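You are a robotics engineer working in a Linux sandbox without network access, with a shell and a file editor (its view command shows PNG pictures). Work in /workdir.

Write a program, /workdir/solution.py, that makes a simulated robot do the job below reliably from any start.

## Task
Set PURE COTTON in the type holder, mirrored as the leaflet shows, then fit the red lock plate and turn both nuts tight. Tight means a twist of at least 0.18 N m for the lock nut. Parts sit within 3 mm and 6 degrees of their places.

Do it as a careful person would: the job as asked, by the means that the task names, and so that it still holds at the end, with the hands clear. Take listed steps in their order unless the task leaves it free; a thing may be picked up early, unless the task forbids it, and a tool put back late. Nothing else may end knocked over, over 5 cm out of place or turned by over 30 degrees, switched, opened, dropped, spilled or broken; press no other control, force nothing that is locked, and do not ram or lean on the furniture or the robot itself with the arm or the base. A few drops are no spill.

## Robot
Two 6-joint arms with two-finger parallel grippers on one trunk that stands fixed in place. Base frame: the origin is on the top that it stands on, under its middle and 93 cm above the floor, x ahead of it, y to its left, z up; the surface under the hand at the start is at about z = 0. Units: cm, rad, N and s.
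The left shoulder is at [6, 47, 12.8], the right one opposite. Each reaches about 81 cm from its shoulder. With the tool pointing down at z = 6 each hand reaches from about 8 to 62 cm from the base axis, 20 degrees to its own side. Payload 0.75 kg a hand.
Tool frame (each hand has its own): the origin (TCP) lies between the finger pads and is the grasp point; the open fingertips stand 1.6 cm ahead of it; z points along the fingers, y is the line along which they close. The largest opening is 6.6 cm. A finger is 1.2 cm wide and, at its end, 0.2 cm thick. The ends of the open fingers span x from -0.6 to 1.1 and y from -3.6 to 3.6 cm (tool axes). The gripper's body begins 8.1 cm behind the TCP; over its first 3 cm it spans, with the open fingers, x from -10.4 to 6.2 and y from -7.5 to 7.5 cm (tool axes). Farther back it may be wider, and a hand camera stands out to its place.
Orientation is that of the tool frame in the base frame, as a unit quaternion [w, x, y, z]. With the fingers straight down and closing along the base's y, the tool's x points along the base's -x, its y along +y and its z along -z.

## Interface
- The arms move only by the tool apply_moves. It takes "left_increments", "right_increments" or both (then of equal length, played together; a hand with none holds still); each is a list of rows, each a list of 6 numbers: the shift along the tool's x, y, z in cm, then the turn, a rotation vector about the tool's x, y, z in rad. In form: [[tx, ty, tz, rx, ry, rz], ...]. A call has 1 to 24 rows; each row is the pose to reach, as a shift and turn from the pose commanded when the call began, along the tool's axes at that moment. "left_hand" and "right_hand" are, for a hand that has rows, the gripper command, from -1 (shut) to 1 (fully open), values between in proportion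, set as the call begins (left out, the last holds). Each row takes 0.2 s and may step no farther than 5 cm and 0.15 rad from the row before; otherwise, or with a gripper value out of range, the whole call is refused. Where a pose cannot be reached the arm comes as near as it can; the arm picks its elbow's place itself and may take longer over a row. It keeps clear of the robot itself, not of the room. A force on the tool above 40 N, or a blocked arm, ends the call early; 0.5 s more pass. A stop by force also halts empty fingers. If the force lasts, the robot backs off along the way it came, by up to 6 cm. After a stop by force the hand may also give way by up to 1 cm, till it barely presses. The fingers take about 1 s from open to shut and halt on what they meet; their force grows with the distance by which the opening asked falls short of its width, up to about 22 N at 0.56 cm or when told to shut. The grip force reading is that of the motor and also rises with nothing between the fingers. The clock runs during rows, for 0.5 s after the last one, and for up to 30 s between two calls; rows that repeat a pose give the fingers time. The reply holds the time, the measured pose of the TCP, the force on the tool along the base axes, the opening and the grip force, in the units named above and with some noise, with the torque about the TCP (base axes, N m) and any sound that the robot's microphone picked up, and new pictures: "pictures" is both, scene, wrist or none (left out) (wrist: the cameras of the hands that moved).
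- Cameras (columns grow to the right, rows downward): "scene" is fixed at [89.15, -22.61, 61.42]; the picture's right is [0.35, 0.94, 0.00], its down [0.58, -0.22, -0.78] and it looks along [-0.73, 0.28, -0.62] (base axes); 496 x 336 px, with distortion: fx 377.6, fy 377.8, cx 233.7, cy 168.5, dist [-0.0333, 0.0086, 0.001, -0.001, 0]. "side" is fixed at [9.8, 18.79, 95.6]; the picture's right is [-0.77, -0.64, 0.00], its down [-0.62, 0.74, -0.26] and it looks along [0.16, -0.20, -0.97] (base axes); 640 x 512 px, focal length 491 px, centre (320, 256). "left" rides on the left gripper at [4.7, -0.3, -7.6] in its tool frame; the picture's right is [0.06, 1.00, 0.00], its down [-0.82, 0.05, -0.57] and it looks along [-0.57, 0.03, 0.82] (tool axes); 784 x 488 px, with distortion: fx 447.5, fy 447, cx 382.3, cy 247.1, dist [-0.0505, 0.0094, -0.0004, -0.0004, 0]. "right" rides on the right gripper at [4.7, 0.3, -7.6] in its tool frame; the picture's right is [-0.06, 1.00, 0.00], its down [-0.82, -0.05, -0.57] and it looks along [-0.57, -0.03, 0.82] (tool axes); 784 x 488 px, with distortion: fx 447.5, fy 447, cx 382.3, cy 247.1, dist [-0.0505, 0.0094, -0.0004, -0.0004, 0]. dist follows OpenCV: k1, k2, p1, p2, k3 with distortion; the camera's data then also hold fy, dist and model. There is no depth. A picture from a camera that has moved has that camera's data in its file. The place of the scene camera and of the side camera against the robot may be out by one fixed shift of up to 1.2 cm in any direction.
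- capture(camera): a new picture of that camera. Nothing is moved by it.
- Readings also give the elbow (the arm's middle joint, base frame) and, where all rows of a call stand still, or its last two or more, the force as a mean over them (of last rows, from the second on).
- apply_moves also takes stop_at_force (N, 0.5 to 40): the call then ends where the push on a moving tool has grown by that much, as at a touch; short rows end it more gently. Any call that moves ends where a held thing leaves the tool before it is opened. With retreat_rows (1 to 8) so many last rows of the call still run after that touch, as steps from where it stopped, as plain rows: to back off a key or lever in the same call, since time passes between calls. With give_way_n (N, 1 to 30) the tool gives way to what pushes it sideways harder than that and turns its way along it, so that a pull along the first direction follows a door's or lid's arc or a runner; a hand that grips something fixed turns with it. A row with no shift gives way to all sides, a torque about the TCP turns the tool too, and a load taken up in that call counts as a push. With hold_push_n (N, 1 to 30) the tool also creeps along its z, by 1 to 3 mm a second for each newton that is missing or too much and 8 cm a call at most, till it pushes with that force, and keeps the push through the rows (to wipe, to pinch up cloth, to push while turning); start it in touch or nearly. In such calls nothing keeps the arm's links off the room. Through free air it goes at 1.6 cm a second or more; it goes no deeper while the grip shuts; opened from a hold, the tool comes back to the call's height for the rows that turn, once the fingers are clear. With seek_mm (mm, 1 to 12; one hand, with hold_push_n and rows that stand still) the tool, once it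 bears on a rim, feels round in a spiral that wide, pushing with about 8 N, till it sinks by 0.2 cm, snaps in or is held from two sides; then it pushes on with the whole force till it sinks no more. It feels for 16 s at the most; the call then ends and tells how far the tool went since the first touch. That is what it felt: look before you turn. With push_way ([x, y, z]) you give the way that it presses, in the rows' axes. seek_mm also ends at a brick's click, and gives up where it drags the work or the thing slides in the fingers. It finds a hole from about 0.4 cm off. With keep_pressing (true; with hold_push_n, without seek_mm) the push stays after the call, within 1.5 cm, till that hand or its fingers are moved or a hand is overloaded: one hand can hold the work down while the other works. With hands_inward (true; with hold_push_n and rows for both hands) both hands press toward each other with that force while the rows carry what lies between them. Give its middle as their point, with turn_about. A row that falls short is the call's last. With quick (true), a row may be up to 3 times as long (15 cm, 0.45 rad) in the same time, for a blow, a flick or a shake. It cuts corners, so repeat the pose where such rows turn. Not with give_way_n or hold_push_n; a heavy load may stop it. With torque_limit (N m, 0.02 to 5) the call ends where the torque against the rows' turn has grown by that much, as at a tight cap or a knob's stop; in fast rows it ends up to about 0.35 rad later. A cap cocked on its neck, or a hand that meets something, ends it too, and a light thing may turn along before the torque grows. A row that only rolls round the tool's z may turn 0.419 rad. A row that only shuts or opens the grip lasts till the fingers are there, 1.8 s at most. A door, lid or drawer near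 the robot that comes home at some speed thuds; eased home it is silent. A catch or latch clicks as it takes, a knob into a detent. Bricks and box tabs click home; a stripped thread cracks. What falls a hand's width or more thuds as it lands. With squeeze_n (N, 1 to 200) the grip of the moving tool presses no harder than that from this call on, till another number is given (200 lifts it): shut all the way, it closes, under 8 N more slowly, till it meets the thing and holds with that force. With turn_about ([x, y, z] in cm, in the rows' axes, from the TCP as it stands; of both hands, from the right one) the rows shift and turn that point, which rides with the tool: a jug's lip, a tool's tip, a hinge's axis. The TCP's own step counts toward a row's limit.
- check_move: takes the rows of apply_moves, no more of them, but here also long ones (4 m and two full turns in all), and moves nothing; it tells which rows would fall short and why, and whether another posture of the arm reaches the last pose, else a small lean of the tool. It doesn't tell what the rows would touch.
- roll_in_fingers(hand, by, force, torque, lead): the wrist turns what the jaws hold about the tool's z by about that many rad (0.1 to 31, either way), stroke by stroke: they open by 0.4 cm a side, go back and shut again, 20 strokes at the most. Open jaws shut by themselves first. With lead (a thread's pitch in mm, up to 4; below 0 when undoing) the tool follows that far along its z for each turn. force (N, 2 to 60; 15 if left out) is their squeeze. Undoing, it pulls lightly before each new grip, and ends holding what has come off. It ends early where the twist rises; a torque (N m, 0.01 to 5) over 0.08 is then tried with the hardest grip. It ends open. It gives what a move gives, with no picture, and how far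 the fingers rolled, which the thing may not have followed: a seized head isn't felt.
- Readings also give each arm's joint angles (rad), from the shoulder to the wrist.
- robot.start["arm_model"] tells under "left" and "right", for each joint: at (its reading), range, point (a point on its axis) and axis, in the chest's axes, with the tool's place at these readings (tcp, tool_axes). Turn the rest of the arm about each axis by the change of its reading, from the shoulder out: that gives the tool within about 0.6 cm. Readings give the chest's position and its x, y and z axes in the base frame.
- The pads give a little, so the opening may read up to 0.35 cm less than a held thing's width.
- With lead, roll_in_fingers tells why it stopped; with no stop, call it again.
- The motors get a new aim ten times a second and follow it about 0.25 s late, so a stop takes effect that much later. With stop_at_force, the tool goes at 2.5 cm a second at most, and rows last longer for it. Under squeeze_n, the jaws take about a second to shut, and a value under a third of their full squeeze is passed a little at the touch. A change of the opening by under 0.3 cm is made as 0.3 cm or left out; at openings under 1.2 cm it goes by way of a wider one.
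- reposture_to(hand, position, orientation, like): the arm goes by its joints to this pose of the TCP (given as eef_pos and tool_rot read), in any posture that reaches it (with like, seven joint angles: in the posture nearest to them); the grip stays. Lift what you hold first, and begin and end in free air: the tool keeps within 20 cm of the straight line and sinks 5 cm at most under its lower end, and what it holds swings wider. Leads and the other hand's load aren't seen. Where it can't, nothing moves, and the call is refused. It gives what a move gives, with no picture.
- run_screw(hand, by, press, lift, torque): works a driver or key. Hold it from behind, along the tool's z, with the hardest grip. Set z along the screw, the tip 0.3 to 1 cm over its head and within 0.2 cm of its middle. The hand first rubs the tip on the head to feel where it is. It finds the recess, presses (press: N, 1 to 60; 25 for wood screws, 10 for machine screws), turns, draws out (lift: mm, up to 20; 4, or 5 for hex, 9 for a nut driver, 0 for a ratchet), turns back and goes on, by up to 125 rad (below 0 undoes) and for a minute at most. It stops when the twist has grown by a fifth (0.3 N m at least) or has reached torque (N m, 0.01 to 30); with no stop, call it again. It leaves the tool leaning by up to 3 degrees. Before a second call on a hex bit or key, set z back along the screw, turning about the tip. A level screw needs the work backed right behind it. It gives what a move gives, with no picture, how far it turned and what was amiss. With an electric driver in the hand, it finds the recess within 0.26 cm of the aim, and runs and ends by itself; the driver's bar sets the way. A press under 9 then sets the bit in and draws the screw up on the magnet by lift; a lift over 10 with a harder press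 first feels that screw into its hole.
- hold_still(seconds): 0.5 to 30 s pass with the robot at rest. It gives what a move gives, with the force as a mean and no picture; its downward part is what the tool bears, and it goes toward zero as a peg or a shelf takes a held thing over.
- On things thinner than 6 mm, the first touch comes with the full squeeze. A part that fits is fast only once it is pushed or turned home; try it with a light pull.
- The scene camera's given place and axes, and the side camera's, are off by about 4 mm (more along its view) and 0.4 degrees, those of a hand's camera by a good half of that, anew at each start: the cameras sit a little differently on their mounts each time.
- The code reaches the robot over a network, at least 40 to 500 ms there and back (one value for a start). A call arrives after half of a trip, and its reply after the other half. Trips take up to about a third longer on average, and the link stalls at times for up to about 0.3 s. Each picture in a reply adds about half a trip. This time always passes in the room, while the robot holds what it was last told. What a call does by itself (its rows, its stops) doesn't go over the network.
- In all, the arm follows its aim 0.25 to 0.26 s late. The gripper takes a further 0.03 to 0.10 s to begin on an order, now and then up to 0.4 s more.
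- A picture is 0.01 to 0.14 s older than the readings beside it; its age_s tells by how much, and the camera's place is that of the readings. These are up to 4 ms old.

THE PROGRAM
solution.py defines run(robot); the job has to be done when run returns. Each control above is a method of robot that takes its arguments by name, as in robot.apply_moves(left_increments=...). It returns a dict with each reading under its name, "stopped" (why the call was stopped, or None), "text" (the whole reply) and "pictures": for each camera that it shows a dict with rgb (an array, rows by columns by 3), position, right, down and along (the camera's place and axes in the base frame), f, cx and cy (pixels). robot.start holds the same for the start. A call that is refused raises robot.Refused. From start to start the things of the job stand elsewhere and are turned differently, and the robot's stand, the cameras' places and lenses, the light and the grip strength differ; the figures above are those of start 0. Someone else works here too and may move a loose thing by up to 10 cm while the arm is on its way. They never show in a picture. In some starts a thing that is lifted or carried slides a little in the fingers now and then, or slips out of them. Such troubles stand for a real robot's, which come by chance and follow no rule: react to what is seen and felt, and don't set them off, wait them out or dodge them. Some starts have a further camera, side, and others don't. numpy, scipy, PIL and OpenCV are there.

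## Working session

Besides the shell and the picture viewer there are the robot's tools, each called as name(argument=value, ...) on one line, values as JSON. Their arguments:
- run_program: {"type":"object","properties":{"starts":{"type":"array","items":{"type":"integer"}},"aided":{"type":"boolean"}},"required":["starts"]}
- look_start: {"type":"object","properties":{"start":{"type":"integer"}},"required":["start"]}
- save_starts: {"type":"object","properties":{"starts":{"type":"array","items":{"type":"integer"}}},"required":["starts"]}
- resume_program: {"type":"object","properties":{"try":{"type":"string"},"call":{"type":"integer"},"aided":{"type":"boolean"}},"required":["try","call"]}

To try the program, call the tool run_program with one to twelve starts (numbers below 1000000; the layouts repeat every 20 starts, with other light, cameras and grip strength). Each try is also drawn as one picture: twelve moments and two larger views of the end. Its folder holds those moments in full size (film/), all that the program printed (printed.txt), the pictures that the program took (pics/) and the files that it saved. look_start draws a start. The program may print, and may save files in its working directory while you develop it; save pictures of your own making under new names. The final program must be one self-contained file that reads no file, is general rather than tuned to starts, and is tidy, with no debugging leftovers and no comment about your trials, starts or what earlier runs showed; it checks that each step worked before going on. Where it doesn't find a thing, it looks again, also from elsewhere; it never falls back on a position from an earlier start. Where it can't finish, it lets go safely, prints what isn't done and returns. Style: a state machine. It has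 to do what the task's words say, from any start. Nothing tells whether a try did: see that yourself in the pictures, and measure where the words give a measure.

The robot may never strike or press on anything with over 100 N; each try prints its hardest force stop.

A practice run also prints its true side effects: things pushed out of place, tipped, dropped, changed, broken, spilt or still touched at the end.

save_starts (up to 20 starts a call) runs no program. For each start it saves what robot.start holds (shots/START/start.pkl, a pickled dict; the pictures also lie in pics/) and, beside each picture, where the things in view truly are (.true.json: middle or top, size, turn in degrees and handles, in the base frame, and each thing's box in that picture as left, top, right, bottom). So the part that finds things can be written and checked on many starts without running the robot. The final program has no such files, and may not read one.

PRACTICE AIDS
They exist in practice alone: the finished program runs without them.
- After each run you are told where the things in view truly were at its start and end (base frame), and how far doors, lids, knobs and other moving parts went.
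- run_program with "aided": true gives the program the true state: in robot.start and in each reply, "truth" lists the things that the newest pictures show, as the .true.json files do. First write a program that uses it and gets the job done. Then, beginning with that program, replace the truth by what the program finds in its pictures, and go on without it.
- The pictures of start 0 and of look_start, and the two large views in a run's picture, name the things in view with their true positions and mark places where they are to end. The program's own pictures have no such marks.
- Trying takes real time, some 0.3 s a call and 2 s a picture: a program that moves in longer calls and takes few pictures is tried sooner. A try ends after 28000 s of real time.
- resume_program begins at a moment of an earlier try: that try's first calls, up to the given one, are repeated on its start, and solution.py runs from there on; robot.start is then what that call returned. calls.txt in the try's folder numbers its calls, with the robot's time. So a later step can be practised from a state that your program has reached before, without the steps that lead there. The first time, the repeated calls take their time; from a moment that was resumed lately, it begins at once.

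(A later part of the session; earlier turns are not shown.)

```bash
cd /workdir; cat src/i_job.py src/h_skills.py
```

```text
# ---------------------------------------------------------------- the state machine

class Job(Skills):
    """Each state does one step and returns the next state."""
    NUT_OPENING = 4.8
    TIGHT = 0.24  # N m as the wrist reads it: 0.18 on the nut, and the wrist's own friction

    def __init__(self, robot):
        super().__init__(robot)
        self.tries = collections.Counter()
        self.plan = self.doubtful = self.unseen = self.nut = self.stroke = None
        self.survey_views, self.checked = [], False
        self.hitches = Trouble, robot.Refused, ValueError, cv2.error  # the last two come of a useless picture

    def run(self):
        state = self.prepare
        while state:
            try:
                state = state()
            except self.hitches as trouble:
                print(f'{state.__name__}: {trouble}')
                self.bench.holder_known &= not isinstance(trouble, HolderLost)
                state = self.recover if self.may('recover', 30) else None
        self.finish()

    def may(self, what, limit):
        self.tries[what] += 1
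        return self.tries[what] <= limit

    # Getting to know the bench

    def prepare(self):
        """Find the hand cameras' mounts and the mat, and get one arm out of the way."""
        pictures = self.link.robot.start['pictures']
        for arm in self.arms:
            arm.calibrate_mount(pictures[arm.side])
        mat = find_mat([View(picture) for picture in pictures.values()])
        self.bench = Bench(shift(35, 0, 0) if mat is None else mat, self.calibration)
        self.park(self.arms[1])
        return self.find_holder

    def find_holder(self):
        """Look for the holder from above, and tell its two ends apart."""
        if not self.may('find holder', 10):
            return None
        bench, calibration = self.bench, self.calibration
        for n, (x, y) in enumerate([(-4, -1), (3, 0), (-7, -9), (-7, 9), (7, -9), (7, 9)], self.tries['find holder'] - 1):
            target = apply(bench.mat, (x, y, MAT_TOP))
            bearing = self.bearing_of(target) - n % 3 * 0.7
            rough = find_holder(self.look_at(target, 33, bearing, 15 * DEG), bench.mat)
            if rough is not None:
                view = self.look_at(rough[:3, 3], 28, bearing + wrap(yaw_of(rough) + np.pi / 2 * n - bearing, np.pi), 25 * DEG)
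                rough = find_holder(view, bench.mat)
            if rough is not None:
                cover = [self.see_load(view)] if self.arm.load else []
                matches = []
                for turn in (0, np.pi):
                    calibration.put_holder(rough @ pose(rot(Z * turn)), 1.2)
                    matches.append(self.match_holder(view, cover, by_ends=True))
                worse, best = sorted(matches, key=lambda match: match.score)
                calibration.put_holder(best.holder, 3)
                if best.score > worse.score + 0.1 and self.learn(view, best):
                    bench.holder_known = True
                    return self.choose
        return self.find_holder

    def calibrate(self):
        """Learn the working arm's errors from pictures of the holder from several sides."""
        centre, good = self.bench.holder[:3, 3] + Z, 0
        for bearing, slant, distance in ((0, 40, 21), (70, 30, 22), (130, 40, 19), (-60, 45, 19), (-125, 28, 22), (30, 20, 25), (180, 35, 22)):
            view = self.look_at(centre, distance, self.bearing_of(centre) + bearing * DEG, slant * DEG)
            good += self.learn(view, self.match_holder(view, by_ends=True))
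            if good == 5:
                break
        if good < 4:
            raise HolderLost('the holder was not seen often enough')
        self.arm.calibrated = True
        return self.choose

    def begin_survey(self):
        """Mark the ground on which parts are to be looked for, more of it each time."""
        if not self.may('survey', 8):
            return None
        bench = self.bench
        spots = apply(bench.mat, grid(np.arange(-27.5, 19, 2), np.arange(-26, 35, 2), [2.5]))
        near = beyond_mat(bench.mat, spots) < 3.3 + 3 * (self.tries['survey'] - 1)
        self.unseen, self.survey_views = spots[near & (Terrain(bench.mat, []).over(spots, 0.5) > 0)], []
        bench.forget()
        if self.tries['survey'] % 3 == 0:
            bench.foreign = []
        return self.check_holder if bench.set_parts() else self.choose

    def survey(self):
        """Take pictures with the working arm of as much of the unseen ground as it can see well."""
        arm, bench = self.arm, self.bench
        rounds = self.tries['survey']
        targets = apply(bench.mat, grid(np.linspace(-15, 15, 5), np.linspace(-21, 21, 6), [2.5])) + (rounds - 1) % 3
        tools, rays = viewpoints(arm, bench.terrain(), targets, 28 - 3 * ((rounds - 1) % 2))
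        tools = tools[angle_between(rays, -Z) < 28 * DEG]
        shows = arm.would_show(tools, self.unseen)
        last = all(other.surveyed == rounds or other is arm for other in self.arms)
        while True:
            best = (shows.sum(1) / (6 + arm.effort(tools))).argmax()
            if shows[best].sum() < (1 if last else 14):
                break
            self.travel(tools[best], opening=arm.FULL_GAP)
            self.survey_views.append(arm.look())
            self.unseen, shows = self.unseen[~shows[best]], shows[:, ~shows[best]]
        arm.surveyed = rounds
        if not last:
            self.use(next(other for other in self.arms if other is not arm))
            return self.choose
        for view in self.survey_views:
            view.pose = view.camera_model(self.calibration.mean)
        mat = find_mat(self.survey_views)
        bench.mat = bench.mat if mat is None else mat
        for view in self.survey_views:
            bench.observe(view)
        self.unseen, self.survey_views = None, []
        return self.choose

    def inspect(self):
        """Look from several sides at something that does not lie as parts usually do, till it is clear."""
        bench, vague = self.bench, self.doubtful
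        outward, taken, views, middles = bench.outward(vague.centre), [], [], []
        others = bench.set_parts() + [other for other in bench.parts if other.sure]
        bench.parts.remove(vague)
        bench.foreign.append(vague)
        score, part = 0, None
        for turn, slant in ((30, 25), (-100, 45), (150, 45), (-160, 40), (80, 40)):
            bearing = np.arctan2(-outward[1], -outward[0]) + (turn + 40 * self.tries['survey'] - 40) * DEG
            view = self.look_at(vague.centre, 21 if vague.kind is PLATE else 17, bearing, slant * DEG, self.arms, taken)
            seen = min(find_parts(view, bench.mat, others), key=lambda seen: apart(view, vague, seen), default=None)
            taken.append(view)
            if seen is None or apart(view, vague, seen) > 2.6:
                if len(taken) > len(views) + 1:
                    break
                continue
            if seen.sure and not bench.on_holder(seen):
                score, part = 1, seen
                break
            views.append(view)
            middles.append(view.project(seen.centre))
            if len(views) > 1:
                score, part = identify(views, vague.kind, meeting_point(views, middles, np.ones(len(views))))
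                part, clear = part and levelled(part), True
                if part and not part.kind.fitting:
                    part, clear = read_block(part, views, outward)
                if part and clear and score > 0.74 or len(views) > 2 and score < 0.45:
                    break
        if not views:
            bench.foreign.remove(vague)
            for view in taken:
                bench.observe(view)
        elif part and score > (0.6 if beyond_mat(bench.mat, part.centre) < 2 else 0.72):
            bench.foreign.remove(vague)
            place = bench.place_of(part)
            if place:
                place.filled = True
            else:
                bench.add(part)
        return self.choose

    # Deciding

    def choose(self):
        """Decide what has to be done next."""
        bench, places = self.bench, self.bench.open_places()
        if not self.may('step', 200):
            return None
        if not bench.holder_known:
            return self.find_holder
        if self.arm.load:
            return self.choose_for_load
        if not self.arm.calibrated:
            return self.calibrate
        if self.unseen is not None:
            return self.survey
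        if not self.tries['survey']:
            return self.begin_survey
        self.nut = next((place for place in bench.places if place.kind is NUT and place.filled and not place.tight), None)
        if not self.checked and (self.nut or not places or places[0].kind is PLATE):
            return self.check_holder
        if self.nut:
            return self.reach_nut
        return self.choose_part if places else None

    def choose_part(self):
        """Plan for a part that is needed now; failing that, find out more or make room."""
        bench, places = self.bench, self.bench.open_places()
        strays = [part for part in bench.parts if bench.on_holder(part)]
        known = [part for part in strays or bench.parts if part.sure]
        wanted = [part for part in known if strays or any(part.kind is place.kind for place in places)]
        lying = [part for part in known if not part.upright and part.kind not in (PLATE, NUT) and places[0].kind in TYPES.values()]
        self.plan = self.plan_for(wanted) or self.plan_for(lying)
        if self.plan:
            return self.approach
        unsure = [part for part in strays or bench.parts if not part.sure and (strays or (part.kind is PLATE) == (places[0].kind is PLATE))]
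        if unsure and not wanted:
            self.doubtful = min(unsure, key=lambda part: beyond_mat(bench.mat, part.centre))
            return self.inspect
        for part in wanted + lying:
            for other in sorted(bench.parts, key=lambda other: norm(other.centre - part.centre))[1:]:
                if norm(other.centre - part.centre) < 4 + other.kind.size.max():
                    self.doubtful, self.plan = other, self.plan_for([other] * other.sure, [])
                    if self.plan or not other.sure:
                        return self.approach if other.sure else self.inspect
            self.plan = plan_push(bench, self.arms, part)
            if self.plan:
                return self.approach
        return self.begin_survey

    def plan_for(self, parts, places=None, arms=None):
        """The best plan that takes one of these parts to an open place, or else brings it nearer to that."""
        bench = self.bench
        places = bench.open_places() if places is None else places
        grips = [[grip._replace(cost=grip.cost + 4 * (grip.arm is not self.arm)) for grip in grips_of(bench, arms or self.arms, part)]
                 for part in parts]
        plans = [plan_fit(bench, some, place) for part, some in zip(parts, grips) for place in places if place.kind is part.kind]
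        if not any(plans):
            plans = [plan_put(bench, self.arms, some) for some in grips]
        return min(filter(None, plans), key=lambda plan: plan.cost, default=None)

    def choose_for_load(self):
        """After a hitch, try the same place once more, and else put the part down."""
        bench, plan = self.bench, self.plan
        grips = [plan.grip._replace(hold=self.arm.load.pose)]
        again = plan.place in bench.open_places() and self.may((plan.place, self.tries['pick']), 2)
        self.plan = (again and plan_fit(bench, grips, plan.place)) or plan_put(bench, self.arms, grips, anyhow=True)
        if not self.plan:
            self.plan = plan
            return None
        return self.set_part if self.plan.place else self.put_aside

    # Moving a part

    def approach(self):
        """Hover over the part, look at it from close by and plan again with what is seen."""
        bench, grip = self.bench, self.plan.grip
        self.use(grip.arm)
        hover = grip.part.pose @ grip.tool @ APPROACH
        self.travel(hover, self.arm.FULL_GAP)
        view = self.arm.look()
        bench.observe(view)
        part = bench.confirm(view, grip.part)
        places = [self.plan.place] if self.plan.place else []
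        plan = part and (self.plan_for([part], places, [self.arm]) or not grip.opening and plan_push(bench, [self.arm], part))
        if not plan:
            return self.choose
        self.plan = plan
        change = pose_to_twist(inv(hover) @ part.pose @ plan.grip.tool @ APPROACH)
        near = norm(change[:3]) < 1.6 and norm(change[3:]) < 25 * DEG
        return self.go_down if near or not self.may(('approach', self.tries['step']), 2) else self.approach

    def go_down(self):
        """Lower the fingers round the part, or beside it."""
        arm, grip = self.arm, self.plan.grip
        tool = grip.part.pose @ grip.tool
        if norm(rotvec(arm.tool[:3, :3].T @ tool[:3, :3])) > 25 * DEG:
            self.travel(tool @ APPROACH)
        arm.nudge(tool @ shift(0, 0, -2.8), 1., opening=grip.opening)
        self.steer(tool @ shift(0, 0, -2.1), (0.15, 0.15, 0.5), 2)
        if (abs(self.steer(tool, (0.15, 0.15, 0.25), 5)) > (0.4, 0.4, 0.55)).any():
            self.bench.doubt(grip.part)
            raise Trouble('the fingers do not get down to the part')
        return self.pick if grip.opening else self.push

    def pick(self):
        """Take hold, check the opening and lift."""
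        arm, grip = self.arm, self.plan.grip
        part = grip.part
        self.tries['pick'] += 1
        arm.grip(0, rows=4)
        if abs(arm.gap + 0.08 - np.ptp(part.kind.hull @ grip.hold[1, :3])) > (0.33 if part.upright else 0.55):
            self.bench.doubt(part)
            raise Trouble('the part was not gripped')
        self.bench.parts.remove(part)
        arm.load = Part(part.kind, grip.hold.copy())
        arm.lift(Z * 4)
        return self.set_part if self.plan.place else self.put_aside

    def push(self):
        """Slide the part along with the shut fingers, and see where it has come to."""
        arm, part = self.arm, self.plan.grip.part
        tool, way = part.pose @ self.plan.grip.tool, (self.plan.spot - part.pose)[:3, 3]
        for length in np.linspace(0, norm(way) + 0.8, 5)[1:]:
            self.steer(shift(*unit(way) * length) @ tool, 0.3, 2)
        part.pose = self.plan.spot
        self.bench.add(part)
        arm.lift(tool[:3, :3] @ APPROACH[:3, 3] - 0.5 * unit(way))
        arm.grip(arm.FULL_GAP)
        self.bench.observe(arm.look())
        return self.choose

    def put_aside(self):
        """Put the part down on the mat, and see how it has come to rest."""
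        arm, bench, plan = self.arm, self.bench, self.plan
        tool = plan.spot @ inv(plan.grip.hold)
        self.travel(shift(0, 0, 3.5) @ tool)
        self.see_load(arm.look())
        tool[2, 3] += MAT_TOP + 0.03 - apply(tool, arm.load.hull)[:, 2].min()
< truncated lines 302-373 >
... body.score > 0.45 and (abs(off) < place.tolerance).all():
                return
        print(f'the {place.kind.name} does not sit in its place')
        self.bench.unfill(place, Part(place.kind, body.pose, body.score > 0.6))

    def check_holder(self):
        """Look over everything that has been set, before the plate goes on and at the end."""
        bench = self.bench
        views = []
        for x in (-3, 3):
            point = apply(bench.holder, (x, 0, 3))
            views.append(self.look_at(point, 21, self.bearing_of(point), 10 * DEG))
            holder = self.see_holder(views[-1])
            for place in bench.places:
                if place.filled and (place.spot[0, 3] < 0) == (x < 0) and views[-1].sees(views[-1].project(apply(holder @ place.spot, place.kind.hull))).mean() > 0.8:
                    self.verify(views[-1], holder, place)
        self.checked = True
        return self.choose

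    # Turning a nut

    def reach_nut(self):
        """Bring the open fingers down beside the nut, with the wrist wound back."""
        foot = (self.bench.holder @ self.nut.spot)[:3, 3] + Z * 0.5
        cost, tools, arm = min(((*self.over_nut(arm, foot), arm) for arm in self.arms), key=lambda o: o[0] + 0.01 * (o[2] is not self.arm))
        if tools is None:
            raise Trouble('the nut is out of reach')
        self.use(arm)
        self.stroke = arm.hand_of * arm.joints_for(tools[[0, -1]])[:, 5]
        self.travel(tools[0] @ shift(0, 0, -3.5), self.NUT_OPENING)
        self.centre_on_nut(1.9, 0.3)
        return self.run_nut_down

    def centre_on_nut(self, height, within):
        """Bring the tips of the open fingers round the nut, so high over the plate."""
        view = self.arm.look()
        seat = self.see_holder(view) @ self.nut.spot
        body = max((fitted(view, NUT, seat @ shift(0, 0, z), (0.3, 0.3, 0.15, 0.02, 0.02, 0), (9, 5, 3, 2)) for z in (0, 0.3, 0.6)),
                   key=lambda body: body.score)
        if body.score < 0.45 or norm((body.pose - seat)[:2, 3]) > 0.6:
            self.checked = False
            raise Trouble('the nut is not on its stud')
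        target = pose(self.arm.tool[:3, :3], (*body.pose[:2, 3], seat[2, 3] + height)) @ shift(0, 0, -TIP[2])
        within = np.array([within, within, 0.22])
        if (abs(self.steer(target, within, 5)) > within + 0.3).any():
            raise Trouble('the fingers do not come round the nut')

    def grip_nut(self, roll):
        """Wind the open hand to a roll, centre it on the nut and shut."""
        arm = self.arm
        arm.roll(roll - arm.rolled, 0.4)
        self.centre_on_nut(0.6, 0.1)
        arm.grip(0, rows=4)
        if not 2.05 < arm.gap < 2.65:
            raise Trouble('the nut was not gripped')

    def run_nut_down(self):
        """One long stroke, which ends early where the nut meets the plate."""
        arm = self.arm
        if not self.may(('stroke', self.nut), 30):
            return None
        self.grip_nut(self.stroke[0])
        stopped = arm.roll(self.stroke[1] - self.stroke[0], 0.27, torque_limit=0.08)
        seated = stopped or arm.twist > self.TIGHT
        arm.grip(self.NUT_OPENING)
        return self.tighten_nut if seated else self.run_nut_down

    def tighten_nut(self):
        """Short strokes till the nut withstands the twist. How well the pads hold changes from grip to grip."""
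        arm, twists = self.arm, []
        roll = np.clip(arm.rolled - 0.4, self.stroke[0], self.stroke[1] - 0.9)
        while len(twists) < 6 and max(twists, default=0) < self.TIGHT + 0.06:
            self.grip_nut(roll + 0.15 * (len(twists) % 3))
            arm.roll(0.41, 0.41)
            twists.append(arm.twist)
            arm.grip(self.NUT_OPENING)
            if len(twists) > 1 and max(twists) < 0.13:
                return self.run_nut_down
        self.nut.tight, self.checked = max(twists) > self.TIGHT, False
        if not self.nut.tight and self.may(('tighten', self.nut), 3):
            return self.tighten_nut
        arm.lift(Z * 5)
        return self.choose if self.nut.tight else None

    # Hitches and the end

    def recover(self):
        """Get the hand free. A part that has left the fingers is looked for again."""
        arm = self.arm
        lost = arm.load
        arm.load = None
        arm.grip(None)
        if lost and arm.gap > 1.2:
            arm.load = lost
        else:
            arm.grip(min(max(arm.gap, 2.2) + 1.5, arm.FULL_GAP))
        if self.bench.terrain().headroom(arm.tool, arm.gap, arm.load) < 3:
            arm.lift(Z * 4.5)
        return self.begin_survey if lost and not arm.load else self.choose

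    def finish(self):
        """Put down what is still held, take the hands away and tell what is not done."""
        for step in (self.put_down, lambda: self.park(self.arm)):
            try:
                step()
            except self.hitches as trouble:
                print(f'finish: {trouble}')
        undone = [f'the {p.kind.name} is not ' + ('tight' if p.filled else 'in its place')
                  for p in self.bench.places if not p.filled or p.kind is NUT and not p.tight]
        print('Not done: ' + '; '.join(undone) + '.' if undone else 'The type is set, the plate is fitted and both nuts are tight.')

    def put_down(self):
        arm = self.arm
        if arm.load:
            self.plan = plan_put(self.bench, self.arms, [self.plan.grip], anyhow=True)
            if self.plan:
                self.put_aside()
        elif self.bench.terrain().headroom(arm.tool, arm.gap) < 2:
            self.let_go(max(arm.gap, self.NUT_OPENING), Z * 5)


def run(robot):
    Job(robot).run()
# ---------------------------------------------------------------- skills

class HolderLost(Trouble):
    """The holder is not where it was."""


Match = collections.namedtuple('Match', 'score holder info model')


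class Skills:
    """Moving and looking with one arm at a time, while the other stays parked."""

    def __init__(self, robot):
        self.link, self.calibration = Link(robot), Calibration()
        self.arms = [Arm(side, self.link, self.calibration) for side in ('right', 'left')]
        self.bench = None

    def park(self, arm):
        side = np.sign(arm.kinematics.shoulder[1])
        self.travel(pose(rot(Z * side * -20 * DEG) @ DOWN, (27, 41 * side, 22)), arm=arm)

    def use(self, arm):
        if arm is not self.arm:
            self.park(self.arm)
            self.arm = arm

    def travel(self, target, opening=None, arm=None):
        """Go to a pose over whatever is in the way, raising the shoulder as far as that takes."""
        arm = arm or self.arm
        way = np.linspace(arm.angles, arm.joints_for(target), 30)
        raises = np.outer(np.arange(0, 0.6, 0.05), (0, -1, 0, 0, 0, 0))
        tools = arm.kinematics.forward(way + raises[:, None] + arm.offsets)
        room = self.bench.terrain().headroom(tools, max(arm.gap, opening or 0), arm.load)
        needed = np.minimum(2.3, np.maximum(room[0, 0] + np.arange(30), 0) - 0.05)
        needed = np.minimum(needed, np.maximum(room[0, -1] + np.arange(30)[::-1], 0) - 0.05)
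        up = raises[np.minimum((room - needed).min(1), 0).argmax()]
        arm.follow(way[0], way[-1], -up[1], opening=opening)

    def look_at(self, point, distance, bearing, slant, arms=None, earlier=()):
        """A picture of a point, taken as nearly as can be from that bearing and slant, unlike earlier ones."""
        wanted = rot(Z * bearing) @ rot(Y * slant) @ -Z
        terrain, options = self.bench.terrain(), []
        for arm, farther in itertools.product(arms or [self.arm], (0, 6)):
            tools, rays = viewpoints(arm, terrain, point, distance + farther)
            costs = 14 * angle_between(rays, wanted) + arm.effort(tools) + 3 * angle_between(tools[:, :3, 2], -Z)
            costs += 0.5 * farther + 6 * (arm is not self.arm) + 30 * (angle_between(rays, -Z) > 58 * DEG)
            for view in earlier:
                costs += 40 * np.maximum(45 * DEG - angle_between(rays, point - view.pose[:3, 3]), 0)
            options += [(costs.min(), arm, tools[costs.argmin()])] if len(tools) else []
        if not options:
            raise Trouble('no viewpoint is in reach')
        _, arm, tool = min(options, key=lambda option: option[0])
        self.use(arm)
        self.travel(tool, opening=None if arm.load else arm.FULL_GAP)
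        return arm.look()

    def bearing_of(self, point):
        """The direction from the working arm's shoulder to a point."""
        return np.arctan2(*(point - self.arm.kinematics.shoulder)[1::-1])

    def match_holder(self, view, cover=(), by_ends=False):
        """Fit the edges of the holder and of what is set in it. Returns its pose as the picture has it.

        With `by_ends` the score is no better than that of the holder's crosswise edges.
        """
        calibration, expected = self.calibration, self.calibration.holder()

        def model(mean):
            return inv(calibration.holder(mean)) @ view.camera_model(mean)

        def bodies():
            return [Body(HOLDER, expected)] + [Body(p.kind.shape, expected @ p.spot, p.play) for p in self.bench.places if p.filled]

        doubt = calibration.doubt(model)
        spread = np.sqrt(np.diag(doubt))
        reach = int(np.clip(2.5 * np.hypot(spread[:2].max() * view.scale(expected[:3, 3]), spread[3:5].max() * view.focal[0]), 9, 66))
        rolls = np.arange(-int(70 * spread[5]), int(70 * spread[5]) + 1) * 2 * DEG
        best = Match(0, expected, None, model)
        for start in [view.pose] + camera_guesses(view, bodies(), reach, rolls, 3, cover):
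            moved = bodies()
            camera, info = fit(view, moved, (10, 7, 5, 3, 2, 2), cover, 3 * doubt, start)
            score = sum(body.score * body.count for body in moved) / max(sum(body.count for body in moved), 60)
            holder = view.pose @ inv(camera) @ expected
            if by_ends:
                ends = Body(HOLDER_ENDS, holder)
                fit(view, [ends], (2,), list(cover) + [Body(part.kind.shape, part.pose) for part in self.bench.set_parts(holder)])
                score = min(score, ends.score + 0.1)
            if score > best.score:
                best = Match(score, holder, info, model)
        return best

    def learn(self, view, match):
        """Let the calibration take in a picture of the holder, if it shows that well."""
        return match.score > 0.62 and self.calibration.update(match.model, inv(match.holder) @ view.pose, match.info, Calibration.PLAY)

    def see_holder(self, view, cover=()):
        """The holder's pose as this picture has it, which cancels the arm's errors near here."""
        self.calibration.loosen_holder(0.2)
        match = self.match_holder(view, cover)
        if match.score < 0.5:
            raise HolderLost('the holder is not where it was')
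        self.calibration.put_holder(match.holder, 0.05)
        return match.holder

    def see_load(self, view):
        """Find how the part sits between the fingers, where it may have slid or swung."""
        arm, load = self.arm, self.arm.load
        closing = abs(load.pose[1, :3])
        spread = np.r_[0.3 - 0.22 * closing, 0.02 + (0.01 if load.kind is NUT else 0.1) * closing]
        best = None
        for swing, x, z in sorted(grid((0, -0.2, 0.2, -0.45, 0.45), (0, -0.35, 0.35), (0, -0.35, 0.4)), key=norm):
            start = pose(rot(Y * swing), TIP + (x, 0, z)) @ shift(*-TIP) @ load.pose
            body = Body(load.kind.shape, inv(arm.mount()) @ start, spread, held=True)
            fit(view, [body], (12, 7, 4, 2, 2))
            if best is None or body.score > best.score + (0.07 if swing else 0.03):
                best = body
            if best.score > 0.7:
                break
        if best.score > 0.4:
            load.pose = arm.mount() @ best.pose
        return best

    def see_place(self, view, holder, place):
        """The fit of the part in a place, and how far it is off in the holder's axes (shift and turn).

        It is taken to sit as it should unless another pose fits clearly better.
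        """
        cover = [Body(HOLDER, holder)] + [Body(p.kind.shape, holder @ p.spot) for p in self.bench.places if p.filled and p is not place]
        loose = np.maximum(3 * place.play, (0.3, 0.15, 0.2, 0.05, 0.05, 0.001))
        starts = [(0, z, place.play, 0.15) for z in (0, 0.55) if z < place.tolerance[2]] + [(0, 0, loose, 0), (0, 0.55, loose, 0), (0.35, 0, loose, 0)]
        fits = [(fitted(view, place.kind, holder @ shift(x, 0, z) @ place.spot, spread, (8, 5, 3, 2), cover), favour) for x, z, spread, favour in starts]
        body, _ = max(fits, key=lambda option: option[0].score + option[1])
        return body, offset_from(holder, place.spot, body.pose)

    def sight(self):
        """Look at the held part and the holder together; returns the holder's pose."""
        view = self.arm.look()
        load = self.see_load(view)
        if load.score <= 0.4:
            raise Trouble(f'the {self.arm.load.kind.name} cannot be made out between the fingers')
        return self.see_holder(view, [load])

    def steer(self, target, within, rounds=4):
        """Bring the fingertips to a pose by small steps, to `within` so much along the holder's axes.

        Returns how far off they still are.
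        """
        arm, axes = self.arm, self.bench.holder[:3, :3]
        for left in range(rounds, -1, -1):
            miss = (apply(arm.tool, TIP) - apply(target, TIP)) @ axes
            wrong, askew = abs(miss) > within, norm(rotvec(arm.tool[:3, :3].T @ target[:3, :3])) > 1.6 * DEG
            if not left or not (askew or wrong.any()):
                return miss
            if askew or wrong[2] or norm(miss * wrong) > 0.33:
                arm.nudge(target, 0.6)
            else:
                arm.trim(axes @ -(miss * wrong))

    def let_go(self, opening, back):
        """Open the fingers and draw the hand back."""
        self.arm.load = None
        self.arm.grip(opening)
        self.arm.lift(back)

    def over_nut(self, arm, foot):
        """The tool's poses, from the first to the last of the longest stroke that it can make round a nut."""
        terrain, rolls = self.bench.terrain(), np.linspace(-2.6, 2.6, 27)
        outward = unit((foot - arm.kinematics.shoulder) * (1, 1, 0))
        for lean in np.arange(0, 10, 3) * DEG:
            tool = pose(rot(np.cross(outward, Z) * lean) @ DOWN, foot) @ shift(0, 0, -TIP[2])
            tools = tool @ pose(turns(2, rolls - arm.hand_of * arm.joints_for(tool)[5]))
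            good = arm.can_reach(tools) & (terrain.over(carry(tools, BODY_POINTS), 1).min(-1) > 0.8)
            stroke = max((list(run) for free, run in itertools.groupby(range(len(rolls)), good.__getitem__) if free), key=len, default=[])
            if len(stroke) > 8:
                return lean - 0.004 * len(stroke), tools[stroke]
        return np.inf, None
```

```bash
cd /workdir; sed -n 295,378p src/i_job.py
```

```text
    def put_aside(self):
        """Put the part down on the mat, and see how it has come to rest."""
        arm, bench, plan = self.arm, self.bench, self.plan
        tool = plan.spot @ inv(plan.grip.hold)
        self.travel(shift(0, 0, 3.5) @ tool)
        self.see_load(arm.look())
        tool[2, 3] += MAT_TOP + 0.03 - apply(tool, arm.load.hull)[:, 2].min()
        self.steer(shift(0, 0, 0.8) @ tool, 0.4, 2)
        self.steer(tool, (0.4, 0.4, 0.15), 3)
        part = levelled(arm.carried, 40 * DEG)
        part.pose[2, 3] += MAT_TOP - part.hull[:, 2].min()
        self.let_go(min(plan.grip.opening + 0.6, arm.FULL_GAP), tool[:3, :3] @ APPROACH[:3, 3])
        bench.add(part)
        if not part.upright:
            bench.doubt(part)
        bench.observe(arm.look())
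        return self.choose

    def set_part(self):
        """Lower the part onto the studs, or between the rails a little aside and slide it up to the row."""
        arm, place, spot = self.arm, self.plan.place, self.plan.spot
        holder = self.bench.holder
        aside = 0.5 * (place.kind not in (PLATE, NUT))

        def goal(x, z):
            tool = holder @ shift(x, 0, z) @ spot @ inv(arm.load.pose)
            if not arm.can_reach(tool, 0.1):
                raise Trouble(f'the place of the {place.kind.name} is out of reach')
            return tool

        def height():
            return (inv(holder) @ arm.carried.pose - spot)[2, 3]

        def entered():
            return height() < place.entry - 0.25

        self.travel(goal(aside, place.entry + 3))
        holder = self.sight()
        self.steer(goal(aside, place.entry + 1.1), (0.2, 0.2, 0.4), 2)
        holder = self.sight()
        fine = 0.2 if aside else 0.07, 0.06, 0.25
        self.steer(goal(aside, place.entry + 0.3), fine, 5)
        for _ in range(4 if aside else 2):
            arm.nudge(goal(aside, max(place.entry - 0.5, height() - 0.9)), 0.4)
            if entered():
                break
            self.steer(goal(aside, height()), fine, 2)
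        if not entered() and not aside:
            arm.feel()
            holder = self.sight()
        if not entered():
            raise Trouble(f'the {place.kind.name} does not go in')
        if aside:
            self.steer(goal(-0.05, 0.3), (0.09, 0.2, 0.3), 3)
        self.steer(goal(-0.05 * bool(aside), place.depth), (0.12, 0.2, 0.2), 2)
        holder = self.sight()
        if height() > place.entry - 0.22:
            raise Trouble(f'the {place.kind.name} has not gone in')
        return self.release

    def release(self):
        """Let the part go in its place, and see that it sits there."""
        place = self.plan.place
        self.let_go(self.arm.gap + (0.5 if place.kind is PLATE else 1.6), Z * 4.5)
        place.filled, place.spot, self.checked = True, self.plan.spot, place.kind is NUT
        self.arm.grip(self.arm.FULL_GAP)
        view = self.arm.look()
        self.verify(view, self.see_holder(view), place)
        return self.choose

    def verify(self, view, holder, place):
        """See that a part sits in its place. If two pictures deny it, it and those after it are loose again."""
        for again in (False, True):
            if again:
                point = apply(holder @ place.spot, place.kind.middle)
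                view = self.look_at(point, 16, yaw_of(holder) - np.sign(place.spot[1, 3]) * np.pi / 2, 35 * DEG, earlier=[view])
                holder = self.see_holder(view)
            body, off = self.see_place(view, holder, place)
            if body.score > 0.45 and (abs(off) < place.tolerance).all():
                return
        print(f'the {place.kind.name} does not sit in its place')
        self.bench.unfill(place, Part(place.kind, body.pose, body.score > 0.6))

    def check_holder(self):
```

```bash
cd /workdir; cat src/f_bench.py src/g_plan.py
```

```text
# ---------------------------------------------------------------- what lies where

class Place:
    """Where a part belongs, in the holder's frame, and the places that have to be filled before it.

    The part begins to be guided `entry` above its `spot` and is let go `depth` above it. `play` is how it
    may sit there, `tolerance` how far off it may be seen to be (shift and turn).
    """

    def __init__(self, kind, spot, after, entry, depth, play, tolerance):
        self.kind, self.spot, self.after, self.entry, self.depth = kind, spot, list(after), entry, depth
        self.play, self.tolerance = np.array(play), np.array(tolerance)
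        self.filled = self.tight = False


def offset_from(holder, spot, T):
    """The shift and turn of a pose from a spot on the holder, in the holder's axes."""
    seen = inv(holder) @ T
    return np.r_[seen[:3, 3] - spot[:3, 3], rotvec(seen[:3, :3] @ spot[:3, :3].T)]


def list_places():
    types = []
    for names, side in ROWS:
        x, row = WALL_X, []
        for kind in map(TYPES.get, names):
            row.append(Place(kind, shift(x + kind.size[0] / 2, side * ROW_Y, FLOOR), row, RAIL - FLOOR, 0.05,
                             (0.06, 0.04, 0.02, 0.003, 0.003, 0.025), (0.3, 0.2, 0.3, 0.1, 0.1, 0.1)))
            x += kind.size[0]
        types += row
    plate = Place(PLATE, shift(STUD_X - PLATE_HOLE_X, 0, FLOOR), types, STUD_TOP - FLOOR, 1.2,
                  (0.04, 0.04, 0.02, 0.003, 0.003, 0.01), (0.3, 0.3, 0.25, 0.06, 0.08, 0.08))
    top = FLOOR + PLATE.size[2]
    nuts = [Place(NUT, shift(STUD_X, side * STUD_Y, top), [plate], STUD_TOP - top, 0.7,
                  (0.04, 0.04, 0.3, 0.01, 0.01, 0), (0.3, 0.3, 1., 0.15, 0.15, 7)) for side in (1, -1)]
    return types + [plate] + nuts


class Terrain:
    """Heights of everything on the table, for keeping the hand clear of it."""
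    CELL, LOW, COUNT = 0.25, np.array([-20., -70.]), np.array([440, 560])

    def __init__(self, mat, solids):
        spots = np.stack(np.meshgrid(*(low + self.CELL * np.arange(count) for low, count in zip(self.LOW, self.COUNT)), [0.]), -1)[:, :, 0]
        far, right = np.moveaxis(apply(inv(mat), spots)[..., :2] * (1, -1) - MAT_SIZE / 2, -1, 0)
        paper = apply(inv(mat @ flat_pose(7.4, 24.6, 0, 11 * DEG)), spots)[..., :2].min(-1)
        self.height = np.float32(np.maximum.reduce([
            MAT_TOP * (beyond_mat(mat, spots) < 0),
            np.clip(2 * (far - 3.6), 0, 40),                    # the leaflet
            11.7 * (paper > 0),                                 # the stack of paper
            3.6 * (right > 4.8), 6.6 * (right > 6.4),           # the tools beside the mat
            6 * (norm(spots) < 5), 99 * (norm(spots) < 2.5)]))  # the robot's trunk
        for points in solids:
            mask = np.zeros(self.height.shape, np.uint8)
            cv2.fillConvexPoly(mask, cv2.convexHull(np.int32(np.round((points[:, :2] - self.LOW) / self.CELL * 16))), 1, cv2.LINE_8, 4)
            np.maximum(self.height, mask * np.float32(points[:, 2].max()), out=self.height)
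        self._widened = {}

    def over(self, points, margin):
        """How high points are over the highest thing within a margin of them."""
        if margin not in self._widened:
            size = 2 * int(margin / self.CELL) + 1
            self._widened[margin] = cv2.dilate(self.height, cv2.getStructuringElement(cv2.MORPH_ELLIPSE, (size, size)))
        at = np.clip(np.round((points[..., :2] - self.LOW) / self.CELL), 0, self.COUNT - 1).astype(int)
        return points[..., 2] - self._widened[margin][at[..., 1], at[..., 0]]

    def hand_fits(self, tools, gaps, fingers=FINGER_POINTS):
        """Whether the hand has room at these poses, to work between things."""
        fingers = np.vstack([points for gap in gaps for points in on_fingers(fingers, gap)])
        return (self.over(carry(tools, BODY_POINTS), 1).min(-1) > 0.8) & (self.over(carry(tools, fingers), 0.25).min(-1) > 0.1)

    def headroom(self, tools, gap, load=None):
        """How high the hand and its load pass over things."""
        points = np.vstack([BODY_POINTS, *on_fingers(FINGER_POINTS, gap)] + ([load.hull] if load else []))
        return self.over(carry(tools, points), 1.5).min(-1)


class Bench:
    """The mat, the holder with its places, and the loose parts."""

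    def __init__(self, mat, calibration):
        self.mat, self.calibration = mat, calibration
        self.places, self.parts, self.foreign = list_places(), [], []
        self.holder_known = False

    @property
    def holder(self):
        return self.calibration.holder()

    def set_parts(self, holder=None):
        holder = self.holder if holder is None else holder
        return [Part(place.kind, holder @ place.spot) for place in self.places if place.filled]

    def open_places(self):
        return [place for place in self.places if not place.filled and all(other.filled for other in place.after)]

    def unfill(self, place, part):
        """Count a place's part, and those that come after it, as loose parts that lie on the holder."""
        for other in self.places:
            if other.filled and place in other.after and other.kind is not NUT:
                other.filled = False
                self.add(Part(other.kind, self.holder @ other.spot))
        place.filled = False
        self.add(part)

    def place_of(self, part):
        """The open place in which a part sits already, if there is one."""
        for place in self.open_places():
            for turn in place.kind.turns * (place.kind is part.kind):
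                if (abs(offset_from(self.holder, place.spot @ turn, part.pose)) < place.tolerance).all():
                    return place

    def on_holder(self, part):
        return box_distance(apply(inv(self.holder), part.centre)[:2], -HOLDER_SIZE / 2, HOLDER_SIZE / 2) < 0.6

    def outward(self, point):
        """The direction in which a point lies from the mat, or from its middle if it is well on it."""
        own = apply(inv(self.mat), point)[:2]
        beyond = own - np.clip(own, 2 - MAT_SIZE / 2, MAT_SIZE / 2 - 2)
        return self.mat[:3, :2] @ unit(beyond if beyond.any() else own)

    def add(self, part):
        """Take in a part in the stead of whatever was thought to lie there; any good picture overrules it."""
        part.distance = np.inf
        self.parts = [other for other in self.parts if norm(other.centre - part.centre) > 1.3] + [part]

    def doubt(self, part):
        part.kind, part.sure = PLATE if part.kind is PLATE else BLOCK, False

    def forget(self):
        """Let new pictures overrule all that is known of the loose parts."""
        self.parts = [part for part in self.parts if part.sure]
        for part in self.parts:
            part.distance = np.inf

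    def terrain(self, without=None):
        solids = [part.hull for part in self.parts + self.foreign + self.set_parts() if part is not without]
        if self.holder_known:
            studs = [((STUD_X - 0.4, y - 0.4, 0), (STUD_X + 0.4, y + 0.4, STUD_TOP)) for y in (STUD_Y, -STUD_Y)]
            solids += [apply(self.holder, corners(*box)) for box in HOLDER.boxes + studs]
        return Terrain(self.mat, solids)

    def observe(self, view):
        """Bring the list of loose parts up to date with a picture."""
        known = self.set_parts()
        seen = find_parts(view, self.mat, known)
        free = uncovered(view, known) & view.clear
        for part in seen:
            if self.on_holder(part):
                self.doubt(part)

        def same(old, new):
            return apart(view, old, new) < 1.7

        seen = [new for new in seen if new.sure or not any(same(old, new) for old in self.foreign)]
        for old in list(self.parts):
            matches = [new for new in seen if same(old, new)]
            if any(new.sure > old.sure or (new.sure == old.sure and new.distance < old.distance + 2) for new in matches):
                self.parts.remove(old)
            elif matches:
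                seen = [new for new in seen if new not in matches]
            elif view.sees(view.project(old.hull)).all():
                shadow = view.shadow(old.hull)
                if free[shadow].all() and (view.brass | view.red)[shadow].mean() < 0.1:
                    self.parts.remove(old)
        self.parts += seen

    def confirm(self, view, expected):
        """The part that was expected, with its pose as a close picture has it; None if it isn't there."""
        part = min(self.parts, key=lambda part: norm(part.centre - expected.centre), default=None)
        if part is None or part.kind is not expected.kind or not part.sure or norm(part.centre - expected.centre) > 2:
            return None
        up = abs(part.pose[2, :3])
        spread = np.r_[0.4 - 0.2 * up, 0.01 + 0.1 * up * (part.kind is not NUT) + 0.05 * (up.max() < 0.99)]
        cover = [Body(HOLDER, self.holder)] + [Body(other.kind.shape, other.pose) for other in self.parts + self.set_parts() if other is not part]
        flat_nut = part.kind is NUT and up[2] > 0.99
        body = searched_flat_nut(view, part.centre, spread, 24, cover) if flat_nut else searched(view, part, spread, 24, cover)
        if body.score < 0.45:
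            self.doubt(part)
            return None
        part.pose = body.pose
        return part


# ---------------------------------------------------------------- choosing grips and viewpoints

DOWN = np.diag([-1., 1, -1])
ATTITUDES = np.array([rot(Z * yaw) @ DOWN @ rot(Y * pitch) @ rot(X * lean)
                      for yaw, pitch, lean in grid(range(0, 360, 15), range(-24, 49, 12), range(-30, 31, 15)) * DEG])
APPROACH = shift(0, 0, -5)

# `tool` is the hand's pose in the part's frame before it shuts, `hold` the part's in the hand's afterward.
# With no `opening` the fingers stand shut beside the part, to push it.
Grip = collections.namedtuple('Grip', 'arm part tool hold opening fitting cost')
# `spot` is where the part is left: in the holder's frame if it goes to a `place`, else in the base frame.
Plan = collections.namedtuple('Plan', 'grip place spot cost')


def viewpoints(arm, terrain, targets, distance):
    """Tool poses in which the camera has one of the targets in free sight, and its lines of sight."""
    mount = arm.mount()
    ray = mount[:3, :3] @ unit(np.array([0, -0.37 if arm.load else -0.14, 1]))
    tools = pose(ATTITUDES, np.reshape(targets, (-1, 1, 3)) - ATTITUDES @ (mount[:3, 3] + ray * distance)).reshape(-1, 4, 4)
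    tools = tools[arm.can_reach(tools)]
    sight = carry(tools, mount[:3, 3] + np.outer(np.linspace(0, distance - 5, 8), ray))
    tools = tools[(terrain.headroom(tools, arm.FULL_GAP, arm.load) > 2.5) & (terrain.over(sight, 0).min(-1) > 0)]
    return tools, tools[:, :3, :3] @ ray


def can_approach(arm, terrain, tools):
    """Whether the hand gets to these poses, from where it hovers and looks."""
    hovers = tools @ APPROACH
    return arm.can_reach(tools) & arm.can_reach(hovers, 0.3) & terrain.hand_fits(hovers, [arm.FULL_GAP])


def grips_of(bench, arms, part):
    """All ways to take hold of a part that are in reach and leave the hand room."""
    terrain, kind, grips = bench.terrain(without=part), part.kind, []
    depth = kind.depth if part.upright else max(kind.depth, 0.3 * (kind is not PLATE))
    for (k, axis), sign in itertools.product(enumerate(kind.closings), (1, -1)):
        y = part.pose[:3, :3] @ axis * sign
        if abs(y[2]) > 0.5:
            continue
        down, width = unit(y * y[2] - Z), np.ptp(kind.hull @ axis)
        pitch, skew = (grid(range(-40, 41, 10), [0] if kind in (NUT, PLATE) else [0, -20, 20]) * DEG).T
        z = Rotation.from_rotvec(np.outer(pitch, y)).apply(down)
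        tips = part.centre + np.outer(depth - 0.53 * abs(np.sin(pitch)), down)
        square = pose(np.stack([np.cross(y, z), y + 0 * z, z], -1), tips) @ shift(*-TIP)
        tools = pose(Rotation.from_rotvec(np.outer(skew, down)).as_matrix() @ square[:, :3, :3], tips) @ shift(*-TIP)
        costs = 3 * abs(pitch) + 4 * pitch ** 2 + 15 * abs(skew)
        fitting = (part.upright and k < kind.fitting) & (skew == 0) & (abs(pitch) < (25 if kind is NUT else 45) * DEG)
        for arm in arms:
            left = can_approach(arm, terrain, tools)
            for room, dearer in ((2., 0), (1.1, 3)):
                opening = min(width + room, arm.FULL_GAP)
                fits = left & terrain.hand_fits(tools, (width + 0.5, opening)) & terrain.hand_fits(tools @ shift(0, 0, -2), [opening])
                grips += [Grip(arm, part, inv(part.pose) @ tools[n], inv(square[n]) @ part.pose, opening,
                               fitting[n], costs[n] + dearer + 0.5 * arm.effort(tools[n])) for n in np.flatnonzero(fits)]
                left &= ~fits & (skew == 0)
    return grips


def plan_fit(bench, grips, place):
    """The cheapest of these grips with which the part goes straight to its place."""
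    plans = []
    for arm in {grip.arm for grip in grips if grip.fitting}:
        options = [(grip, place.spot @ turn) for grip in grips if grip.fitting and grip.arm is arm for turn in place.kind.turns]
        tools = bench.holder @ np.array([spot for _, spot in options]) @ inv(np.array([grip.hold for grip, _ in options]))
        good = arm.can_reach(tools, 1.5) & arm.can_reach(shift(0, 0, 6) @ tools, 0.2)
        good &= bench.terrain().hand_fits(tools, [3], FINGER_POINTS[FINGER_POINTS[:, 2] < -1])
        costs = np.array([grip.cost for grip, _ in options]) + 0.3 * arm.effort(tools) + 3 * (~arm.can_reach(tools, 3))
        plans += [Plan(options[n][0], place, options[n][1], costs[n]) for n in np.flatnonzero(good)]
    return min(plans, key=lambda plan: plan.cost, default=None)


def ways_to_rest(part):
    """Attitudes for putting a part down: (as it is let go, as it comes to rest, cost).

    A part that is let go within 20 degrees of standing on a side falls onto that side.
    """
    R = part.pose[:3, :3]
    sides = [side for side in np.vstack([np.eye(3), -np.eye(3)]) if side[2] == 0]
    if part.kind is NUT and R[2, 2] > -0.98:
        sides = [unit(R[2] * (1, 1, 0))]
    ups = [(Z, 0)] if R[2, 2] > -0.5 else []
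    if R[2, 2] < 0.5:
        ups += [(side, 20) for side in sides if (R @ side)[2] > 0.5 or R[2, 2] <= -0.5]
    for up, cost in ups:
        turn = rotvec(turn_between(R @ up, Z))
        for short in (0, 10 * DEG, 20 * DEG):
            if not short or short < norm(turn) - 20 * DEG:
                yield rot(turn - short * unit(turn)) @ R, rot(turn) @ R, cost + 8 * short


def can_go_on(bench, arms, part):
    """Whether a part that lay so could be set, or if it lies on its side, be stood up."""
    grips = grips_of(bench, arms, part)
    if part.upright:
        return all(plan_fit(bench, grips, place) for place in [p for p in bench.places if p.kind is part.kind and not p.filled][:1])
    return tilt_of(part.pose) < 0.2 or any(grip.tool[2, 2] < -0.55 for grip in grips)


def plan_put(bench, arms, grips, anyhow=False):
    """A grip and a free spot on the mat where the part lies better for what comes next.

    With `anyhow` any spot will do, at worst the one that the part came from.
    """
    if not grips:
        return None
    part = grips[0].part
    terrain, kind = bench.terrain(without=part), part.kind
    radius = norm(kind.size[:2]) / 2
    spots = apply(bench.mat, grid(np.arange(-16, 16.1, 1.5), np.arange(-22.5, 23, 1.5), [MAT_TOP]))
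    spots = spots[(terrain.over(spots, radius + 1.6) > -0.1) & (beyond_mat(bench.mat, spots) < -radius - 0.8)]
    nearness = 0.15 * norm(spots[:, :2] - (27, 0)) + 0.05 * norm(spots - part.centre)
    spots, nearness = spots[np.argsort(nearness)[:70]], np.sort(nearness)[:70]
    yaws = turns(2, np.arange(0, 360, 20) * DEG)
    options = [(grip.cost + cost, grip, let_go, rest) for grip in grips for let_go, rest, cost in ways_to_rest(part)
               if (let_go @ grip.hold[:3, :3].T)[2, 2] < -np.cos(46 * DEG)]
    checks = 0
    for cost, grip, let_go, rest in sorted(options, key=lambda option: option[0])[:60 if len(spots) else 0]:
        def lying(R):
            lowest = ((kind.hull - kind.middle) @ R.T)[:, 2].min()
            return (pose(yaws @ R, spots[:, None] - Z * lowest) @ shift(*-kind.middle)).reshape(-1, 4, 4)

        tools = lying(let_go) @ inv(grip.hold)
        good = grip.arm.can_reach(tools, 2) & grip.arm.can_reach(shift(0, 0, 6) @ tools)
        good[good] = terrain.hand_fits(tools[good], (2.5, grip.opening))
        costs = np.repeat(nearness, len(yaws)) + 0.3 * grip.arm.effort(tools) + np.where(good, 0, np.inf)
        for _ in range(6):
            n = costs.argmin()
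            if np.isinf(costs[n]) or checks > 60:
                break
            checks += 1
            there, part.pose = part.pose, lying(rest)[n]
            better = can_go_on(bench, arms, part) or anyhow and checks > 12
            part.pose = there
            if better:
                return Plan(grip, None, lying(let_go)[n], cost + costs[n])
            costs[n % len(yaws)::len(yaws)] += 5
            costs[n - n % len(yaws):][:len(yaws)] += 1
    return Plan(grips[0], None, part.pose, 0) if anyhow else None


def plan_push(bench, arms, part):
    """A push on one side of a part that has no room for a grip, which slides it to where it has."""
    around, terrain, hull, there = bench.terrain(), bench.terrain(without=part), part.hull, part.pose
    sides = [unit(axis * (sign, sign, 0)) for axis in there[:3, :3].T for sign in (1, -1) if abs(axis[2]) < 0.5]
    plans = []
    for way, length in itertools.product(sides, (2.5, 4.5)):
        steps = pose(position=np.outer(np.linspace(0, length, 4), way))
        part.pose = steps[-1] @ there
        over_edge = beyond_mat(bench.mat, part.centre) > -1.5 and hull[:, 2].min() > MAT_TOP / 2
        room = not over_edge and terrain.over(carry(steps[1:], hull), 0).min() > -0.4 and len(grips_of(bench, arms, part))
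        part.pose = there
        tip = part.centre + way * (((hull - part.centre) @ way).min() - 1.1)
        tools = pose(ATTITUDES, (*tip[:2], hull[:, 2].min() + 0.35)) @ shift(*-TIP)
        stroke = shift(*way * 0.6) @ steps[:, None] @ tools
        for arm in arms if room else []:
            good = can_approach(arm, around, tools) & around.hand_fits(tools, [0]) & (arm.can_reach(stroke) & terrain.hand_fits(stroke, [0])).all(0)
            costs = 6 * angle_between(tools[:, :3, 2], -Z) + 0.3 * arm.effort(tools) - np.log(room)
            plans += [Plan(Grip(arm, part, inv(there) @ tools[n], None, 0, False, costs[n]), None, steps[-1] @ there, costs[n])
                      for n in np.flatnonzero(good)]
    return min(plans, key=lambda plan: plan.cost, default=None)
```

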